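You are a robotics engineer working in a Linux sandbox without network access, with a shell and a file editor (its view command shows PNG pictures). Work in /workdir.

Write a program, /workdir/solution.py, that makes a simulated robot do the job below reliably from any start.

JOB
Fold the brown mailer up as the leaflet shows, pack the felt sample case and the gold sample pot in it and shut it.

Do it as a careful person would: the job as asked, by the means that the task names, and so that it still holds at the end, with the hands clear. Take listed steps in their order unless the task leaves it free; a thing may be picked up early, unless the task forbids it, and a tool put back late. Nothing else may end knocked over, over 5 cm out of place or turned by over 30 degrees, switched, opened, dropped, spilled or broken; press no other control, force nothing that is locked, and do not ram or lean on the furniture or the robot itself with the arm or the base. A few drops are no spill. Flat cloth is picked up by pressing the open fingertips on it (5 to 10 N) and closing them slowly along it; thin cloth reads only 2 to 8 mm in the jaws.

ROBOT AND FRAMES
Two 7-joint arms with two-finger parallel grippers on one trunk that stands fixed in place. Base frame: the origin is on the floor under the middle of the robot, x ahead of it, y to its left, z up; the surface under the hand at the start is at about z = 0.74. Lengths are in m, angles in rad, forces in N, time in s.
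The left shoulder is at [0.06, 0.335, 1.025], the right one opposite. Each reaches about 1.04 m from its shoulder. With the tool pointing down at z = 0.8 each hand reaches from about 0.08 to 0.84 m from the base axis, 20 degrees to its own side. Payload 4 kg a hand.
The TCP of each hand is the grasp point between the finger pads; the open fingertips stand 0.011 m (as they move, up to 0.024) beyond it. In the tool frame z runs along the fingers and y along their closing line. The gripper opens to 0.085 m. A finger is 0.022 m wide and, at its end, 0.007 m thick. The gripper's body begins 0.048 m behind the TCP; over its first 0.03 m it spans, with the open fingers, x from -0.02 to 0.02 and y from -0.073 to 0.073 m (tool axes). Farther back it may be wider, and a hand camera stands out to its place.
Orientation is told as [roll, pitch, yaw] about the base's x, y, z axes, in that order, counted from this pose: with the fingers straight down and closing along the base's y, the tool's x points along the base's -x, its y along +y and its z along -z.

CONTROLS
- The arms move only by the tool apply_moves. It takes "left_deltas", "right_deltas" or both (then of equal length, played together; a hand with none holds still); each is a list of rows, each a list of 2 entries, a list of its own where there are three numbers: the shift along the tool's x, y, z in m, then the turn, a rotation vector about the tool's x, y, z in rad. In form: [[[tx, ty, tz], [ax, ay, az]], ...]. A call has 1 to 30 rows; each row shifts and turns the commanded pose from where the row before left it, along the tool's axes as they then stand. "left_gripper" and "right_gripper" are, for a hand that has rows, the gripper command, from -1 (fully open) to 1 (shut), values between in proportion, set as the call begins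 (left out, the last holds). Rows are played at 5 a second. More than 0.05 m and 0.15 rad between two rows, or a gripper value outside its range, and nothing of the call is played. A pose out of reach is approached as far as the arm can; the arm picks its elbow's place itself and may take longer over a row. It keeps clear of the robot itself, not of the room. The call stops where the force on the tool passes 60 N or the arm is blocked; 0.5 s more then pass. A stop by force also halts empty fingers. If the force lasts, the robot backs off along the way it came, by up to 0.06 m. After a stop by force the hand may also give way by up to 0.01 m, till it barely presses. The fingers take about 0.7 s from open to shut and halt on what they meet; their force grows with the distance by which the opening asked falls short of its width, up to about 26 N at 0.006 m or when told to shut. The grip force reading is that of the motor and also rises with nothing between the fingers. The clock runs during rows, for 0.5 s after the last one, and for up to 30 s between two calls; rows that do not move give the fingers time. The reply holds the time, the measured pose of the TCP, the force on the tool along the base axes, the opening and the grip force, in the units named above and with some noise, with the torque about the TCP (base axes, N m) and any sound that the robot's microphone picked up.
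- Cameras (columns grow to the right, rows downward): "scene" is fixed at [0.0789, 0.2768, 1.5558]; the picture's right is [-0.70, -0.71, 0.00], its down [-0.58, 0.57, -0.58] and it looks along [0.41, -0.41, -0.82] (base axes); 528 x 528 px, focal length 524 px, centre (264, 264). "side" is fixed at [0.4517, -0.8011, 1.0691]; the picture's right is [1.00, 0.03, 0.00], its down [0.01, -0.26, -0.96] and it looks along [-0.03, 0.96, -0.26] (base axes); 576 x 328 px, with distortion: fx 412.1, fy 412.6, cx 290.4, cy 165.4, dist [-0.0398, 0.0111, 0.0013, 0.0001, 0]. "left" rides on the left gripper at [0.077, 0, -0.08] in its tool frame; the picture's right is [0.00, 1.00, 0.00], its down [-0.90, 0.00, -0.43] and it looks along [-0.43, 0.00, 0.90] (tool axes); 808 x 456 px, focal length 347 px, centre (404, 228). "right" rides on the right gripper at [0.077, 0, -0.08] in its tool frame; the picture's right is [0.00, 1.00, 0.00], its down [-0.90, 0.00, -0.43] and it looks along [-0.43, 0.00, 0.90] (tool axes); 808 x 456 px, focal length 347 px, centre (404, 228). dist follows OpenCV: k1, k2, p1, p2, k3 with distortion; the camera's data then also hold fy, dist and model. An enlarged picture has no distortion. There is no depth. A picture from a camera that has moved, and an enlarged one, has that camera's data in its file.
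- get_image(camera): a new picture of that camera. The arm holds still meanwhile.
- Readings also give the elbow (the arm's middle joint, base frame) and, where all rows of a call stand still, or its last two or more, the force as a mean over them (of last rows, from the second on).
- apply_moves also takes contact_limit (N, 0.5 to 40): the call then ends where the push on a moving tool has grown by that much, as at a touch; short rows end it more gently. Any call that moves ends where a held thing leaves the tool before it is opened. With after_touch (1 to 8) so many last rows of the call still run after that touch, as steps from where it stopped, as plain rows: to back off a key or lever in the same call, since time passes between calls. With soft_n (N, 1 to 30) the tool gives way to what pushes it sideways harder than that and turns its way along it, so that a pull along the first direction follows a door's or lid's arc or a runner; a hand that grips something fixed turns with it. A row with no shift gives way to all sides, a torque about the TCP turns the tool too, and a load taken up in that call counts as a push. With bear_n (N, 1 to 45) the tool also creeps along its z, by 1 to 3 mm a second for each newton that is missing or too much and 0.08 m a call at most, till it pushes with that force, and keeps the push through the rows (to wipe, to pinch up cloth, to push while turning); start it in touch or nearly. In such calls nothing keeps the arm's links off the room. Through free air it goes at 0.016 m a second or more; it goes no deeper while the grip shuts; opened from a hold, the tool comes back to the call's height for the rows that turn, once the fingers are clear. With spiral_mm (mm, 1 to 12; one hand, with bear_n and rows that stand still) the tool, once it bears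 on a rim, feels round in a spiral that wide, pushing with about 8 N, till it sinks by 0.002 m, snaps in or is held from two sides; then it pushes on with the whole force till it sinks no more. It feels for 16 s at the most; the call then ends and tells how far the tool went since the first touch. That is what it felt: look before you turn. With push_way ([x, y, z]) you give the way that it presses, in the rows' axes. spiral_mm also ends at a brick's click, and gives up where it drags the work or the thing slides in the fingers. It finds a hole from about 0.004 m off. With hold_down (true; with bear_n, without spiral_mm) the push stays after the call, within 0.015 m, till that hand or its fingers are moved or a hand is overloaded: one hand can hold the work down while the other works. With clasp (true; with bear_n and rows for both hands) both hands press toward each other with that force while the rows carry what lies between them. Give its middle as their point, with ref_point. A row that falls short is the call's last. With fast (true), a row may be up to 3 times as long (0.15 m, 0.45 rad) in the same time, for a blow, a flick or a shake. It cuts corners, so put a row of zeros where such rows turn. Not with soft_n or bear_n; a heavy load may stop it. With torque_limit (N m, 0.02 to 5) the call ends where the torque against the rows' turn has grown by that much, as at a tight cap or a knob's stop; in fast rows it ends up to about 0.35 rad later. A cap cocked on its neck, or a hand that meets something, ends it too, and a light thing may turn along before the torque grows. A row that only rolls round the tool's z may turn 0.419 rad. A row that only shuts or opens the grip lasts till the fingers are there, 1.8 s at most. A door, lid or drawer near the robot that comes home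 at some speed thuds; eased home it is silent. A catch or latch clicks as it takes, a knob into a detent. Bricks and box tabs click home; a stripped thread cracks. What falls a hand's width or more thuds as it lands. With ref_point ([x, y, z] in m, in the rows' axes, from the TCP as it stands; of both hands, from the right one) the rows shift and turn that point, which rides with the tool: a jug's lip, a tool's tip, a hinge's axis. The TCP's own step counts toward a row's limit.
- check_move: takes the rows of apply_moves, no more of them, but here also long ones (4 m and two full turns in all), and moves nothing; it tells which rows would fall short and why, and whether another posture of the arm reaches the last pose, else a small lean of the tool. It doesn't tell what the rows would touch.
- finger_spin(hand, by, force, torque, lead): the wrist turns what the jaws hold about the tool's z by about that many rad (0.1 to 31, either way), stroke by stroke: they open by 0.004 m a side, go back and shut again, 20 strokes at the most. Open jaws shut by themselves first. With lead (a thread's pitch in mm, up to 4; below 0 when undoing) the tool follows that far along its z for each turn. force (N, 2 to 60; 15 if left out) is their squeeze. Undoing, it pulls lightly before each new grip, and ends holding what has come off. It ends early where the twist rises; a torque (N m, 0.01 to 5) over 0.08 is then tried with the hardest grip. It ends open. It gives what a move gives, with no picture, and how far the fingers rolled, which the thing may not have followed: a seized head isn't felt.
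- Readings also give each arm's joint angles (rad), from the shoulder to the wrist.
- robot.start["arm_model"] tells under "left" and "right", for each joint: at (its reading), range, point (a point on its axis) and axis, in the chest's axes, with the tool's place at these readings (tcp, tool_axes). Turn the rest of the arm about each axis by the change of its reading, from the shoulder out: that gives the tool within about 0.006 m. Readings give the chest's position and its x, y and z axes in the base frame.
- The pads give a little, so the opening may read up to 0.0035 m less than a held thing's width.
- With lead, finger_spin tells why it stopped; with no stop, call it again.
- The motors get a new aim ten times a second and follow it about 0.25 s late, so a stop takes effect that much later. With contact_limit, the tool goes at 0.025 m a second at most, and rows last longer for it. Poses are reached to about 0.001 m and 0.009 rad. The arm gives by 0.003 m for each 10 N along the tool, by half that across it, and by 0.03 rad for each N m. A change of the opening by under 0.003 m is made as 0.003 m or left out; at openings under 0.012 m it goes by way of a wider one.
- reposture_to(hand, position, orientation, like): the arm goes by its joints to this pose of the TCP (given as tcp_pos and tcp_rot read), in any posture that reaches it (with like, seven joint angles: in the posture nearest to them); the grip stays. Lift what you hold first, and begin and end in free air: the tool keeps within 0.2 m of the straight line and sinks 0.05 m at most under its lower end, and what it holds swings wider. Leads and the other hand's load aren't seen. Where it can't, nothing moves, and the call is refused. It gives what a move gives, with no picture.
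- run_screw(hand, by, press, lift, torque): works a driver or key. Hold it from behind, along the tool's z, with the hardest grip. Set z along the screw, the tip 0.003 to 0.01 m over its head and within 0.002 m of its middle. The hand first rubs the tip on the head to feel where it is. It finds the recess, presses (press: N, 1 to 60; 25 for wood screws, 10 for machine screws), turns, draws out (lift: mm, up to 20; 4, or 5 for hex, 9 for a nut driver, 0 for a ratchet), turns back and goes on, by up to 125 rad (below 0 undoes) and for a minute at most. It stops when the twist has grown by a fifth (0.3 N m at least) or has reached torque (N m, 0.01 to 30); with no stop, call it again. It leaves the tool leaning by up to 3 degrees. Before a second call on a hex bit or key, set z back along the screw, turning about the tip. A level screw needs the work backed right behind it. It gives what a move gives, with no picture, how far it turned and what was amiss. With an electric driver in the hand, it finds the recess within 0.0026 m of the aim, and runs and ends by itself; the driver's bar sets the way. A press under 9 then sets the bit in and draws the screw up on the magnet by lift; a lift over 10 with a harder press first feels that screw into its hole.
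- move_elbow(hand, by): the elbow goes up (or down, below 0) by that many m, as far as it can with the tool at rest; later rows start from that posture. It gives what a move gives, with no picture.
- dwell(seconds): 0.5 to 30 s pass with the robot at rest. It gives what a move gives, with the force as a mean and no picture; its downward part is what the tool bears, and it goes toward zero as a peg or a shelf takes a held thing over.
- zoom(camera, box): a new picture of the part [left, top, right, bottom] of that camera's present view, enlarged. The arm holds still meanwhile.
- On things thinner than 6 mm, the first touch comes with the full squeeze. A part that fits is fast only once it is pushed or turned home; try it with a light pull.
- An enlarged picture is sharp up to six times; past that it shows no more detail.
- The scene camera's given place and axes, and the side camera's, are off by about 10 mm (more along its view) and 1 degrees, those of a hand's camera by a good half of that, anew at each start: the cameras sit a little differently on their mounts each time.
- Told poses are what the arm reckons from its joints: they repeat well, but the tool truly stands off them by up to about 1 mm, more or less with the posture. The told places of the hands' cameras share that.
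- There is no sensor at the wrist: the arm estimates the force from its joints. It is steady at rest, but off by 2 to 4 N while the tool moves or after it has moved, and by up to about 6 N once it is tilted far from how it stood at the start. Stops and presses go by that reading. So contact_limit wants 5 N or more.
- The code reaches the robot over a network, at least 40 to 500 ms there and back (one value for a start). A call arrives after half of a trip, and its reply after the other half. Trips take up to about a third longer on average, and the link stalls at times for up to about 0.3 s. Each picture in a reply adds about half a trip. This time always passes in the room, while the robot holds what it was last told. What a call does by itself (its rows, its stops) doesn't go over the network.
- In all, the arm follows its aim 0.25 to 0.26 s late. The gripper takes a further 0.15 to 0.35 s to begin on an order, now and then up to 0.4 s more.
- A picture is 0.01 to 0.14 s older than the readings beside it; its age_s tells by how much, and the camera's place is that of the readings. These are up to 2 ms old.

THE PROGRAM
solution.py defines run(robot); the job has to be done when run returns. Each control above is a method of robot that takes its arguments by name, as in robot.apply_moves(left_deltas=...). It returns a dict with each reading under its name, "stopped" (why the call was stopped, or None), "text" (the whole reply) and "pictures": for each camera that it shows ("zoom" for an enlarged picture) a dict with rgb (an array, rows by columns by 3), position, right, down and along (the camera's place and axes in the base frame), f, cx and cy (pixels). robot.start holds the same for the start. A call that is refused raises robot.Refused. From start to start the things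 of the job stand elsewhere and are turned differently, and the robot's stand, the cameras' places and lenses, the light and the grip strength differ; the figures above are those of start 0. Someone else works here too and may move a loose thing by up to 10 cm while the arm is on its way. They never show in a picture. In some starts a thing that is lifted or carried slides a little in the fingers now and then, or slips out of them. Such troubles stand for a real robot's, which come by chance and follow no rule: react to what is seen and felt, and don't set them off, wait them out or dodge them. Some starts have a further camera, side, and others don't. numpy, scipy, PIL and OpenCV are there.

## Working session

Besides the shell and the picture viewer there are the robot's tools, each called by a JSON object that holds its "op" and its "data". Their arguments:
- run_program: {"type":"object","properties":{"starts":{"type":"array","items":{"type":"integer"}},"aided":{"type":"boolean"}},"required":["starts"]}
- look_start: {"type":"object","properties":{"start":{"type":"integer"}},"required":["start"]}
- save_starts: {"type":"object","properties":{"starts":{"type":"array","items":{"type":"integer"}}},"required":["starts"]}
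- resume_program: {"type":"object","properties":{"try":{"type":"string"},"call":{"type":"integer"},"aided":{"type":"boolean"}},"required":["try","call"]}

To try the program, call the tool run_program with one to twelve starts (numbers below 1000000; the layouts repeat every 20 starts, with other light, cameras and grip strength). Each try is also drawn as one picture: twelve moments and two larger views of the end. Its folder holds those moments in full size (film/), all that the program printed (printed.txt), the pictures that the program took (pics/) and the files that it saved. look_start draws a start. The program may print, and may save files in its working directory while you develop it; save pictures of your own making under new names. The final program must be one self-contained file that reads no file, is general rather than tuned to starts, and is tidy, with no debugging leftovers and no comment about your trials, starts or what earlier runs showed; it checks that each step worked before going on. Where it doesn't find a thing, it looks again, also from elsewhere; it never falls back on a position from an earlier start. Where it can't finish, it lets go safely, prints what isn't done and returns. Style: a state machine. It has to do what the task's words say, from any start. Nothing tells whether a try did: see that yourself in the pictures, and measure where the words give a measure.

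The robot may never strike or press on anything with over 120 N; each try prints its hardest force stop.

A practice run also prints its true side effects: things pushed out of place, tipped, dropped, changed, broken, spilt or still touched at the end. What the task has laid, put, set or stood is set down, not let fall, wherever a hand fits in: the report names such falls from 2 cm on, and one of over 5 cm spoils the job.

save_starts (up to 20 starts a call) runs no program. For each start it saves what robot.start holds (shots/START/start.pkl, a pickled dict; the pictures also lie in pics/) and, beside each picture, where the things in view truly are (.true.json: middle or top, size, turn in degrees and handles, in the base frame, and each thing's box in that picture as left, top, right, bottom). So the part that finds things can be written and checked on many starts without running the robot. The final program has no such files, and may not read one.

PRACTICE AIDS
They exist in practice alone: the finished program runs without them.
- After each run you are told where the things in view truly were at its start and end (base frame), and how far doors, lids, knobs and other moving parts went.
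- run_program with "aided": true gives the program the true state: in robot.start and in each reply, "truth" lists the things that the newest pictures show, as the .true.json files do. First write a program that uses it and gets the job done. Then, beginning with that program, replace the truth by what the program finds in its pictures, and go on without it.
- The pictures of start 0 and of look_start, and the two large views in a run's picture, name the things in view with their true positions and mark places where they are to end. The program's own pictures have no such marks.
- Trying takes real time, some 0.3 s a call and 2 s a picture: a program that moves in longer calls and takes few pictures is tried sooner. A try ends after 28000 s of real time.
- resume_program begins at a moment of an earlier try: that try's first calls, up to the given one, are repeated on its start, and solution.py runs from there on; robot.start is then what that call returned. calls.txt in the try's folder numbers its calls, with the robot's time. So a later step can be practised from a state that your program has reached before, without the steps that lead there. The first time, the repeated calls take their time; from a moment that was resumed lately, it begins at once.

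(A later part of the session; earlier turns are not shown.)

```bash
cd /workdir; cat dev/sight.py
```

```text
# ---------------------------------------------------------------- seeing

def box(x0, x1, y0, y1):
    return [(x0, y0), (x1, y0), (x1, y1), (x0, y1)]


def blank_panels():
    """name -> parent, a point and the direction of the crease between them, outline when flat."""
    ear = np.array([(90, 59.5), (138, 59.5), (142, 62.5), (142, 96.3), (117.5, 110.6), (90, 112.8)])
    wing = [(82.1, 118), (88, 118), (100, 123), (117, 139), (133, 163), (133, 200), (82.1, 218.5)]
    tuck = [(79, 225), (79, 258), (73.5, 272), (60, 277.5), (-60, 277.5), (-73.5, 272), (-79, 258), (-79, 225)]
    panels = {"base": (None, (0, 0), (1, 0), box(-HALF_X, HALF_X, -HALF_Y, HALF_Y)),
              "front": ("base", (0, -HALF_Y), (-1, 0), box(-90, 90, -115.1, -HALF_Y)),
              "back": ("base", (0, HALF_Y), (1, 0), box(-90, 90, HALF_Y, 115.7)),
              "lid": ("back", (0, 115.7), (1, 0), box(-84.5, 84.5, 115.7, 225)),
              "tuck": ("lid", (0, 225), (1, 0), tuck)}
    for side, k in ("right ", 1), ("left ", -1):
        for name, parent, crease, outline in (
                ("front ear", "front", 90, ear * (1, -1)), ("back ear", "back", 90, ear), ("wing", "lid", 82.1, wing),
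                ("outer", "base", HALF_X, box(HALF_X, 152.3, -57.3, 57.3)),
                ("top", side + "outer", 152.3, box(152.3, 159.1, -53, 53)),
                ("inner", side + "top", 159.1, [(159.1, -53), (216.3, -51), (216.3, 51), (159.1, 53)]),
                ("front tab", side + "inner", 216.3, box(210, 219, -41, -19)),
                ("back tab", side + "inner", 216.3, box(210, 219, 19, 41))):
            panels[side + name] = parent, (k * crease, 0), (0, -k), np.array(outline) * (k, 1)
    return panels


PANELS = blank_panels()


def slabs(angles):
    """The corners of each panel, both faces, when the creases stand at these angles."""
    placed, corners = {None: (np.eye(3), np.zeros(3))}, []
    for name, (parent, point, axis, outline) in PANELS.items():
        axes, shift = placed[parent]
        if angles.get(name):
            point, fold = np.array([*point, CARD / 2]), turn(angles[name] * np.array([*axis, 0]))
            axes, shift = axes @ fold, shift + axes @ (point - fold @ point)
        placed[name] = axes, shift
        corners.append(np.array([(x, y, z) for z in (0, CARD) for x, y in outline]) @ axes.T + shift)
    return corners


def sample(image, pixels, outside=np.nan):
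    flat = np.float32(pixels).reshape(-1, pixels.shape[-2], 2)
    return cv2.remap(image, flat[..., 0], flat[..., 1], cv2.INTER_LINEAR, borderValue=outside).reshape(pixels.shape[:-1])


class Camera:
    """What is learnt about a hand's camera: how it sits on its mount and how it shows brown card."""

    def __init__(self):
        self.mount, self.card = np.zeros(6), None

    def learn_card(self, views):
        """Card and table fill most of the pictures, and the card is browner by a known step."""
        tints = np.concatenate([view.tint[::3, ::3][view.lit[::3, ::3]] for view in views])
        brown = tints @ [1, 0.5]
        counts, levels = np.histogram(brown, np.arange(-0.5, 0.9, 0.01))
        counts = cv2.GaussianBlur(np.float32(counts), (0, 0), 2).ravel()
        step = round(CARD_STEP / 0.01)
        level = levels[step + np.argmax(counts[step:] * counts[:-step])]
        self.card = np.median(tints[abs(brown - level) < 0.06], 0)


class View:
    """A picture from a hand's camera."""

    def __init__(self, picture, camera):
        self.camera, self.rgb = camera, picture["rgb"]
        self.position = np.array(picture["position"]) * 1000
        self.axes = np.array([picture["right"], picture["down"], picture["along"]])
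        self.focal = np.array([picture["f"], picture.get("fy", picture["f"])])
        self.centre = np.array([picture["cx"], picture["cy"]]) - 0.5
        if "dist" in picture:
            lens = np.vstack([np.c_[np.diag(self.focal), self.centre], [0, 0, 1]])
            self.rgb = cv2.undistort(self.rgb, lens, np.array(picture["dist"], float))
        logs = np.log(cv2.GaussianBlur(np.float32(self.rgb), (0, 0), 1.0) + 4)
        self.light, self.tint = logs.mean(2), logs[..., :2] - logs[..., 1:]
        self.lit = self.light > np.percentile(self.light, 70) - DARK

    @cached_property
    def card(self):
        """1 on card, 0 on the table."""
        return np.float32(1 + (self.tint - self.camera.card) @ [1, 0.5] / CARD_STEP)

    @cached_property
    def evidence(self):
        """1 on card, -1 on the table, 0 where something else hides both."""
        known = self.lit & (self.card > -0.5) & (self.card < 1.9)
        return np.float32(np.clip(2 * self.card - 1, -1, 1) * known)

    def eye(self, mount=None):
        mount = self.camera.mount if mount is None else mount
        return self.position + mount[:3] @ self.axes, turn(mount[3:]).T @ self.axes

    def project(self, points, mount=None):
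        position, axes = self.eye(mount)
        seen = (points - position) @ axes.T
        return seen[..., :2] / np.maximum(seen[..., 2:], 20) * self.focal + self.centre

    def cast(self, pixels, height):
        """Where the rays through these pixels come down to this height over the table."""
        position, axes = self.eye()
        rays = np.c_[(pixels - self.centre) / self.focal, np.ones(len(pixels))] @ axes
        return (position + rays * (TABLE + height - position[2]) / np.minimum(rays[:, 2:], -0.05))[:, :2]

    def silhouette(self, solids):
        mask = np.zeros(self.light.shape, np.uint8)
        for corners in solids:
            cv2.fillConvexPoly(mask, cv2.convexHull(np.int32(self.project(corners) * 8)), 1, shift=3)
        return mask

    def rim(self, solids):
        """Points on the solids' joint outline: two corners and the share of the second, and the normal."""
        mask, first, rows = np.float32(self.silhouette(solids)), 0, []
        for corners in solids:
            pixels = self.project(corners)
            hull = cv2.convexHull(np.float32(pixels), returnPoints=False).ravel()
            for a, b in zip(hull, np.roll(hull, -1)):
                count = int(np.linalg.norm(corners[a] - corners[b]) / 6)
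                along = (pixels[b] - pixels[a]) / (np.linalg.norm(pixels[b] - pixels[a]) + 1e-9)
                rows += [(first + a, first + b, (k + 0.5) / count, along[1], -along[0]) for k in range(count)]
            first += len(corners)
        rows = np.array(rows)
        pixels = self.project(between_corners(np.vstack(solids), rows))
        beyond = sample(mask, pixels[:, None] + np.array([2.5, 4, 6])[:, None] * rows[:, None, 3:])
        free = (beyond < 0.1).all(1)
        return rows[free], pixels[free]

    def edges(self, pixels, normals, reach):
        """How far along each normal the card gives way to the table; nan where it doesn't."""
        offsets = np.arange(-reach - 5, reach + 6)
        lines = pixels[:, None] + offsets[:, None] * normals[:, None]
        card = np.lib.stride_tricks.sliding_window_view(sample(self.card, lines), 11, 1)
        lit = np.lib.stride_tricks.sliding_window_view(sample(np.float32(self.lit), lines), 11, 1)
        inner, outer = card[..., :3].mean(2), card[..., -3:].mean(2)
        step = (abs(inner - 1.15) < 0.5) & (abs(outer) < 0.45) & (lit[..., -3:].min(2) > 0.5)
        with np.errstate(invalid="ignore", divide="ignore"):
            shift = np.clip((card - outer[..., None]) / (inner - outer)[..., None], 0, 1).sum(2) - 5.5
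        cost = np.where(step & (abs(shift) < 1), abs(shift) + abs(offsets[5:-5]), np.inf)
        best, each = cost.argmin(1), np.arange(len(pixels))
        return np.where(np.isfinite(cost[each, best]), offsets[5:-5][best] + shift[each, best], np.nan)


def between_corners(corners, rows):
    share = rows[:, 2:3]
    return corners[rows[:, 0].astype(int)] * (1 - share) + corners[rows[:, 1].astype(int)] * share


def solids_at(pose, angles):
    frame = Frame(pose[0], pose[1], TABLE, pose[2])
    return [frame.world(corners) for corners in slabs(angles)]


def search(views, angles, middle, reach):
    """The pose (x, y, yaw), within reach of the middle one, at which the mailer covers most card."""
    spots = []
    for corners in slabs(angles):
        face = corners[len(corners) // 2:]
        for a, b in zip(face, np.roll(face, 1, 0)):
            count = int(np.linalg.norm(b - a) / 22)
            spots += [0.94 * (a + (b - a) * (k + 0.5) / count) + 0.06 * face.mean(0) for k in range(count)]
    spots = np.array(spots)
    for step in (15, 15, 6), (5, 5, 2):
        axes = [m + s * np.arange(-round(r / s), round(r / s) + 1) for m, r, s in zip(middle, reach, step)]
        shifts = np.array([(x, y, TABLE) for x in axes[0] for y in axes[1]])
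        scores = []
        for yaw in axes[2]:
            points = np.float32(shifts[:, None] + spots @ turn([0, 0, yaw]).T)
            votes = np.array([sample(view.evidence, view.project(points), 0) for view in views])
            scores.append((votes.sum(0) / (abs(votes).sum(0) + 0.5)).sum(1))
        best = np.unravel_index(np.argmax(scores), np.shape(scores))
        middle, reach = np.array([*shifts[best[1], :2], axes[2][best[0]]]), step
    return middle


class Fit:
    """Lays the mailer's outline on the pictures' edges. Loose creases and the mounts may be fitted too."""

    def __init__(self, views, pose, angles, loose, cameras=()):
        def unpack(v):
            mounts = v[3 + len(loose):].reshape(-1, 6)
            return {**angles, **dict(zip(loose, v[3:]))}, dict(zip(cameras, mounts))

        def misses(v):
            creases, mounts = unpack(v)
            corners = np.vstack(solids_at(v, creases))
            return np.concatenate([(view.project(between_corners(corners, rows), mounts.get(view.camera)) * rows[:, 3:]).sum(1) - found
                                   for view, rows, found in matches])

        def costs(v):
            miss = misses(v)
            return np.r_[np.sign(miss) * scale * np.sqrt(np.log1p((miss / scale) ** 2)), (v - prior) / spread]

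        prior = np.array([*pose, *(angles[name] for name in loose), *np.zeros(6 * len(cameras))], float)
        spread = np.array([50, 50, 20, *loose.values(), *MOUNT_SPREAD * len(cameras)])
        values = prior.copy()
        for reach, scale in ((24, 8), (16, 5))[:2 * bool(cameras)] + ((12, 4), (6, 2), (3, 1), (3, 1)):
            solids, matches = solids_at(values, unpack(values)[0]), []
            for view in views:
                rows, pixels = view.rim(solids)
                offset = view.edges(pixels, rows[:, 3:], reach) if len(rows) else np.zeros(0)
                good = np.isfinite(offset)
                matches.append((view, rows[good], ((pixels * rows[:, 3:]).sum(1) + offset)[good]))
            result = least_squares(costs, values, x_scale=np.minimum(spread, 5), max_nfev=12, ftol=1e-4)
            values = result.x
            self.angles, mounts = unpack(values)
            for camera, mount in mounts.items():
                camera.mount = mount
        self.pose, self.points = values[:3], len(misses(values))
        self.error = np.sqrt(np.mean(misses(values) ** 2)) if self.points else np.inf
        self.doubt = np.sqrt(np.diag(np.linalg.inv(result.jac.T @ result.jac)))[:3]
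        self.matches = matches
        masks = [cv2.erode(view.silhouette(solids_at(values, self.angles)), np.ones((5, 5))) > 0 for view in views]
        seen = np.concatenate([view.evidence[mask] for view, mask in zip(views, masks)])
        self.bare = np.sum(seen < -0.5) / max(np.sum(abs(seen) > 0.5), 1)


def patches(view, mask, height):
    """The outlines of a mask's patches that lie wholly in the picture, cast at this height."""
    mask = cv2.morphologyEx(np.uint8(mask), cv2.MORPH_OPEN, np.ones((2, 2)))
    for contour in cv2.findContours(mask, cv2.RETR_EXTERNAL, cv2.CHAIN_APPROX_NONE)[0]:
        pixels = cv2.convexHull(contour)[:, 0] - 0.5
        if len(contour) > 25 and pixels.min() > 2 and (pixels.max(0) < np.array(mask.shape[::-1]) - 3).all():
            yield np.float32(view.cast(pixels, height))


def find_pot(view, floor=0.0):
    """The pot by its round red lid: x, y and, as it has none, a heading of 0."""
    for outline in patches(view, view.tint[..., 0] - view.camera.card[0] > 0.3, floor + 14):
        middle, sides, _ = cv2.minAreaRect(outline)
        if 38 < min(sides) < 50 and max(sides) < 58:
            return np.array([*middle, 0])


def find_case(view, floor=0.0):
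    """The case by the yellow field on its white lid: x, y and the heading of its long side."""
    red, yellow = np.moveaxis(view.tint - view.camera.card, 2, 0)
    for outline in patches(view, (yellow > 0.17) & (red < 0.2) & (red > -0.15), floor + 17):
        middle, sides, angle = cv2.minAreaRect(outline)
        if abs(max(sides) - FIELD[0]) < 6 and abs(min(sides) - FIELD[1]) < 5:
            field = Frame(*middle, TABLE + floor + 17, angle + 90 * (sides[1] > sides[0]))
            strip = np.array([(x, y, 0) for x in range(-24, 25, 3) for y in range(19, 28, 2)])
            shades = [sample(view.card, view.project(field.world(strip * (1, k, 1)))[None], 0).mean() for k in (1, -1)]
            return np.array([*field.world((0, np.sign(shades[1] - shades[0]) * FIELD[2], 0))[:2], field.yaw])


def bare_table(view):
    """The large smooth regions of the table's colour."""
    colours = cv2.GaussianBlur(np.dstack([0.5 * view.light, view.tint]), (0, 0), 1.3)
    slope = np.sqrt((cv2.Sobel(colours, -1, 1, 0) ** 2 + cv2.Sobel(colours, -1, 0, 1) ** 2).sum(2)) / 8
    smooth = cv2.morphologyEx(np.uint8(slope < max(0.012, 2 * np.percentile(slope, 35))), cv2.MORPH_OPEN, np.ones((5, 5)))
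    _, labels, stats, _ = cv2.connectedComponentsWithStats(smooth & view.lit)
    return np.isin(labels, [k for k in np.flatnonzero(stats[:, 4] > 3000) if k and -0.14 < np.median(view.card[labels == k]) < 0.27])


class Chart:
    """The table from above: how far each spot is from the table's edges and from what must stay put."""
    STEP, CORNER, SIZE = 5.0, np.array([100.0, -650.0]), (160, 270)

    def __init__(self, views, mailer, things):
        self.cells = np.stack(np.indices(self.SIZE), -1) * self.STEP + self.CORNER
        points = np.dstack([self.cells, np.full(self.SIZE, TABLE)])
        free = sum(sample(np.float32(bare_table(view)), view.project(points), 0) for view in views) > 0.5
        free |= self.distance([corners[:, :2] for corners in solids_at(mailer, {})]) < 14
        for thing in things:
            free |= np.linalg.norm(self.cells - thing[:2], axis=2) < 60
        labels = cv2.connectedComponents(cv2.medianBlur(np.uint8(free), 5))[1]
        free = labels == labels[self.index(mailer[:2])]
        self.near = np.median(self.cells[free.argmax(0)[free.any(0)], 0, 0])
        free &= self.cells[..., 0] >= self.near
        self.room = self.distance_map(np.pad(free, 1))[1:-1, 1:-1] - self.distance_map(~free)

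    def distance_map(self, mask):
        return cv2.distanceTransform(np.uint8(mask), cv2.DIST_L2, 5) * self.STEP

    def distance(self, outlines):
        """How far each spot is from these convex outlines."""
        mask = np.ones(self.SIZE, np.uint8)
        for outline in outlines:
            cv2.fillConvexPoly(mask, cv2.convexHull(np.int32(np.transpose(self.index(outline)[::-1])).copy()), 0)
        return self.distance_map(mask)

    def index(self, points):
        cells = np.clip(np.round((np.asarray(points) - self.CORNER) / self.STEP), 0, np.array(self.SIZE) - 1)
        return tuple(np.moveaxis(cells.astype(int), -1, 0))

    def room_at(self, points):
        return self.room[self.index(np.asarray(points)[..., :2])]

    def places(self):
        """Where to lift the lid off the table and where to fold the rest, both square to the robot."""
        for y in np.arange(WORK_Y, WORK_Y + 150, 5):
            ahead = np.array([[(x, y + side) for x in np.arange(500, 900, 5)] for side in range(-90, 91, 15)])
            foot = 500 + 5 * np.argmax((self.room_at(ahead) <= 0).any(0))
            first, second = Frame(np.clip(foot - 325, 325, 370), y, TABLE, -90), Frame(np.clip(foot - 220, 420, 460), y, TABLE, -90)
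            if self.room_at(second.world([(248, -26, 0), (248, 2, 0), (220, 55, 0), (180, 135, 0)])).min() > 5:
                break
        return first, second

    def swept(self, mailer, first, second):
        """How far each spot is from where the blank will slide and the fingers will work low down."""
        poses = [mailer + t * (first.pose - mailer) for t in np.linspace(0, 1.1, 12)]
        outlines = [corners for pose in poses for corners in solids_at(pose, {})]
        outlines += [corners for t in (0.5, 1.15) for corners in solids_at(first.pose + t * (second.pose - first.pose), {"back": 90})]
        for area in box(-248, 248, -26, 2), box(-180, 180, 0, 135), box(-120, 120, -135, 0):
            outlines.append(second.world(np.c_[area, np.zeros(4)]))
        return self.distance([outline[:, :2] for outline in outlines])

    def parking(self, swept, thing, radius, other, hand):
        """The nearest spot for a thing that is out of the way and easy to pick from."""
        reach = np.linalg.norm(self.cells - (SHOULDER[0], -hand.side * SHOULDER[1]), axis=2)
        margin = np.minimum.reduce([self.room - radius - 8, swept - radius, 660 - reach, reach - 260,
                                    np.linalg.norm(self.cells - other[:2], axis=2) - 100])
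        cost = np.linalg.norm(self.cells - thing[:2], axis=2) - 40 * np.minimum(margin, 18)
        self.margin = margin
        return self.cells[np.unravel_index(cost.argmin(), self.SIZE)]


WORK_Y, SHOULDER = -55, (60, 335)
FIELD = 47.5, 18, 7
TABLE, CARD_STEP, DARK = 740.0, 0.205, 0.9
MOUNT_SPREAD = [6, 6, 16, 0.7, 0.7, 0.7]
```

```bash
cd /workdir; cat dev/seq.py dev/real.py dev/t3.py dev/lrun.py; cat /tmp/flt
```

```text
def between(a,b,n=8): return [Frame(*(a.origin+(b.origin-a.origin)*t),a.yaw+(b.yaw-a.yaw)*t) for t in np.linspace(0,1,n+1)[1:]]
def slide_to(f,locate,goal,spots):
    f.frame=locate()
    for _ in range(4):
        if np.linalg.norm(f.frame.origin-goal.origin)<15 and abs(f.frame.yaw-goal.yaw)<4: return
        far=Frame(*(goal.origin+GAIN*(goal.origin-f.frame.origin)),goal.yaw+2*GAIN*(goal.yaw-f.frame.yaw))
        f.slide(between(f.frame,far,4),spots); f.frame=locate()
def phase1(f,A,L,R,locate,xt,y):
    f.frame=Frame(xt+60,y,740,-90); f.park({L:OUTWARD,R:OUTWARD})
    slide_to(f,locate,Frame(xt,y,740,-90),{L:(-120,10),R:(120,10)})
    A.travel({L:f.at(L,(150,60,130),OUTWARD,(15,0)),R:f.at(R,(150,-60,130),OUTWARD,(0,0))})
    f.hold(L,(5,80),OUTWARD,(20,0),OPEN); f.frame=locate(); f.loosen_front(R)
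    A.travel({R:[f.at(R,(90,-60,110),OUTWARD,(0,0)),f.at(R,(90,220,110),OUTWARD,(0,0))]})
    f.swing_lid(R,L); f.back_wall(R); f.note('back')
    A.ease_off(L,45); f.park({L:OUTWARD,R:OUTWARD})
def phase2(f,A,L,R,locate,xw,y):
    slide_to(f,locate,Frame(xw,y,740,-90),{L:(-180,-15),R:(180,-15)})
    f.park({R:OUTWARD}); f.park({L:FRONT}); A.raise_elbow()
    f.hold_base(L,(50,21),(14,-17)); f.frame=locate(); f.front_wall(R); f.note('front')
    A.ease_off(L); f.hold_base(L,HOLD,HLEAN); f.frame=locate()
    f.back_ear(R); f.front_ear(R); f.note('ears')
def phase3(f,A,L,R,locate):
    f.frame=locate(); f.raise_side(R); f.roll_side(R); f.seat_tabs(R,L)
def phase4(f,A,L,R,locate):
    f.park({R:BACK}); f.park({L:BACK}); A.tuck_elbow(); f.park({L:OUTWARD}); f.park({R:FRONT}); f.frame=locate(); f.hold_base(R,HOLD,HLEAN); f.frame=locate()
    f.back_ear(L); f.front_ear(L); f.note('ears')
    f.frame=locate(); f.raise_side(L); f.roll_side(L); f.seat_tabs(L,R)
GAIN=0.05 if 'Local' in globals() else 0.25
HOLD,HLEAN=(25,-10),(12,-3)
def thing_frame(hand,x,y,yaw,mid):
    """mid: wanted world spin"""
    yaw+=180*round((mid-(yaw-90))/180); return Frame(x,y,740,yaw)
def phase5(f,A,L,R,locate,case,pot):
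    x,y,yaw=case(); T=thing_frame(L,x,y,yaw+90,-75)
    hover=L.place(T,(0,0,130),FRONT,(0,-6),width=42)
    A.travel({L:[np.r_[f.at(L,(215,-30,150),FRONT)[:3],L.aim[3],0,0],hover]})
    print('held',f.pick(L,T,42),L.opening); f.note('picked'); f.frame=locate(); f.set_in(L,(27,0),-110,42); f.park({L:BACK})
    x,y,yaw=pot(); T=Frame(x,y,740,-142)
    hover=R.place(T,(0,0,130),FRONT,(0,-6),width=44)
    A.travel({R:[np.r_[f.at(R,(215,-30,150),FRONT)[:3],R.aim[3],0,0],hover]})
    print('held',f.pick(R,T,44),R.opening); f.note('picked'); f.frame=locate(); f.set_in(R,(37,0),-142,44)


# ---- development helpers
from PIL import Image
from scipy.optimize import least_squares
SHORT={'front wall':'front','back wall':'back','lid':'lid','tuck flap':'tuck'}
for _s in('left','right'):
    for _k,_v in {'front ear':'fe','back ear':'be','lid wing':'wing','outer wall':'out','wall top':'top','inner wall':'in'}.items(): SHORT[_s+' '+_k]=_s[0]+_v
class Spy:
    def __init__(s,robot): s.r=robot; s.start=robot.start; s.Refused=robot.Refused; s.n=0; s.elb=0
    def __getattr__(s,k):
        def call(**a):
            q=getattr(s.r,k)(**a); s.n+=1
            if 'left_elbow' in q: s.elb=max(s.elb,q['left_elbow'][1]*1000)
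            if k in('apply_moves','reposture_to','dwell'):
                for l in q['text'].split('\n'):
                    if l.strip() and not l.startswith(('time','left_','right_','chest','left joints','right joints')) and 'as much as was asked' not in l and 'stops so far' not in l: print('  #',s.n,l[:200])
            return q
        return call
class Dev:
    def __init__(s,robot):
        s.robot=Spy(robot); s.arms=Arms(s.robot); s.imgs=[]; s.yaw=None; s.at=np.array([430,0,800.]); s.cams=['side' if 'side' in robot.start.get('pictures',{'side':0}) else 'scene']; s.half=170
        s.campics={}
        for h in s.arms.hands:
            est=-180-h.side*np.degrees(2.44-s.arms.reply[h.name+'_joint angles'][6]); h.aim[3]+=360*round((est-h.aim[3])/360); h.pose[3]=h.aim[3]
    def cam(s,name):
        if name not in s.campics: s.campics[name]=s.robot.get_image(camera=name)['pictures'][name]
        return s.campics[name]
    def pic(s,name,tag=''):
        if name in('left','right'): q=s.robot.get_image(camera=name); im=q['pictures'][name]['rgb']
        else:
            c=s.cam(name); d=s.at/1000-c['position']; z=d@c['along']; u=d@c['right']/z*c['f']+c['cx']; v=d@c['down']/z*c['f']+c['cy']; h=s.half/1000/z*c['f']; H,W=c['rgb'].shape[:2]
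            q=s.robot.zoom(camera=name,box=[max(0,int(u-h*1.25)),max(0,int(v-h)),min(W-1,int(u+h*1.25)),min(H-1,int(v+h))]); im=q['pictures']['zoom']['rgb']
        im=cv2.resize(im,(420,int(420*im.shape[0]/im.shape[1])),interpolation=cv2.INTER_AREA); im=np.clip(im*(130/np.median(im)),0,255).astype('uint8')
        cv2.putText(im,tag,(4,16),0,0.55,(255,0,0),2); s.imgs.append(im)
        return {t['name'].replace('brown mailer ',''):t for t in q.get('truth',[])}
    def note(s,tag):
        T={}
        for c in s.cams: T.update(s.pic(c,tag))
        s.T=T; b=T.get('brown mailer',{})
        print(f'{tag:9s} #{s.robot.n} t{s.arms.reply["time"]:.0f}',b.get('centre'),b.get('yaw'),b.get('tilt'),' '.join(f'{SHORT[k]}{t["now"]:.0f}' for k,t in sorted(T.items()) if k in SHORT and abs(t['now'])>2),
              *[f'{h.name[0].upper()}{h.force.round().astype(int).tolist()}w{h.opening:.0f}e{(h.pose-h.aim)[:3].round().astype(int).tolist()}'.replace(' ','') for h in s.arms.hands],f'E{s.robot.elb:.0f}'); s.robot.elb=0
    def frame(s):
        T={}
        for c in {*s.cams,'scene'}:
            T.update({t['name'].replace('brown mailer ',''):t for t in s.robot.get_image(camera=c).get('truth',[])})
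        b=T['brown mailer']; K={'front wall':(0,-56.5),'back wall':(0,56.5),'left outer wall':(-93.2,0),'right outer wall':(93.2,0)}
        for k,sg in(('left',-1),('right',1)):
            if abs(T.get(k+' outer wall',{}).get('now',9))<1: K[k+' wall top']=(sg*152.3,0); K[k+' inner wall']=(sg*159.1,0)
        def f(p):
            F=Frame(p[0],p[1],0,p[2]); e=[F.world([*v,0])[:2]-np.array(T[k]['pivot'][:2])*1000 for k,v in K.items() if k in T]
            return np.concatenate(e+[p[:2]-np.array(b['centre'][:2])*1000,[p[2]-b['yaw']]])
        p=least_squares(f,[b['centre'][0]*1000,b['centre'][1]*1000,b['yaw']]).x; print('frame',p.round(1)); s.at=np.array([p[0]+30,p[1],830]); s.T=T
        return Frame(p[0],p[1],740,p[2])
    def sheet(s,name='sheet.png',cols=4):
        if not s.imgs: return
        H=max(i.shape[0] for i in s.imgs); f=[np.pad(i,((0,H-i.shape[0]),(0,0),(0,0))) for i in s.imgs]; f+=[f[0]*0]*(-len(f)%cols)
        Image.fromarray(np.vstack([np.hstack(f[i:i+cols]) for i in range(0,len(f),cols)])).save(name); s.imgs=[]
def run(robot):
    d=Dev(robot); f=Folder(d.arms); f.note=d.note
    try: trial(d,f,d.arms,*d.arms.hands)
    except Trouble as e: print('TROUBLE',e); d.note('trouble')
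    finally: d.sheet()
import pickle
def trial(d,f,A,L,R):
    D=[]
    def snap(tag,hands=(L,R)):
        for h in hands:
            q=d.robot.get_image(camera=h.name); D.append((tag,h.name,q['pictures'][h.name],q.get('truth'),h.pose.copy(),h.width))
        print(tag,'E',round(d.robot.elb)); d.robot.elb=0
    for h in(L,R): D.append(('start',h.name,d.robot.start['pictures'][h.name],d.robot.start.get('truth'),h.pose.copy(),h.width))
    T={t['name']:t for t in d.robot.start['truth']}; b=T['brown mailer']['centre']
    f.frame=Frame(430,np.clip(b[1]*1000,-30,60),740,-90)
    for tag,spin,at,lean in(('front',FRONT,(150,-20,250),(10,-5)),('back',BACK,(165,20,250),(15,-12)),('out',OUTWARD,(180,30,250),(0,0))):
        A.travel({h:f.at(h,at,spin,lean) for h in(L,R)}); snap(tag)
    for tag,h,k in(('case',L,'felt sample case'),('pot',R,'gold sample pot')):
        for x in D:
            for t in x[3]:
                if t['name']==k: c=t['centre']
        F=Frame(c[0]*1000,c[1]*1000,740,-90)
        A.travel({h:h.spun(F,INWARD)}); A.travel({h:h.place(F,(0,0,110),INWARD,(0,0))}); snap(tag,[h]); A.travel({h:f.at(h,(230,0,250),INWARD)})
    pickle.dump(D,open('views.pkl','wb'))
import sys,os,pickle,time; sys.path.insert(0,'dev')
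from lsim import *
from motion import *
def setup(load=None,pose=(0.37,0,-90),**mu):
    r=Local(pose,**mu); 
    if load: b,aims=pickle.load(open(f'/tmp/{load}.pk','rb')); r.restore(b)
    A=Arms(r)
    if load:
        for h,(a,w) in zip(A.hands,aims): h.aim=a; h.width=w
    return r,A
def save(r,A,name): pickle.dump((r.state(),[(h.aim,h.width) for h in A.hands]),open(f'/tmp/{name}.pk','wb'))
def frame(r):
    c,yaw,_=r.boxpose(); return Frame(c[0]*1000,c[1]*1000,740,yaw)
def rep(r,tag,snap=True):
    c,yaw,t=r.boxpose()
    print(f'{tag:10s} t{r.d.time:.0f} box',(c*1000).round().astype(int),round(yaw,1),round(t,1),' '.join(f'{k}{a:.0f}' for k,a in r.angles().items() if abs(a)>2),'|',' '.join(f"{k.replace('right_','R').replace('left_','L')}={f:.0f}" for k,f in r.log.items() if f>0.2),*[f'!{k}={v:.0f}' for k,v in r.kin.items()],r.missq if any('miss' in k for k in r.kin) else ''); r.log={}; r.kin={}
    if snap: r.snap(tag)
exec(open('dev/fold.py').read())
def folder(r,A):
    f=Folder(A); f.frame=frame(r); f.note=lambda t: rep(r,t); return f
exec(open('dev/seq.py').read())
sed -E 's/ [lr](fe|be|out|top|in)(8[89]|9[012])//g' | cut -c1-300
```

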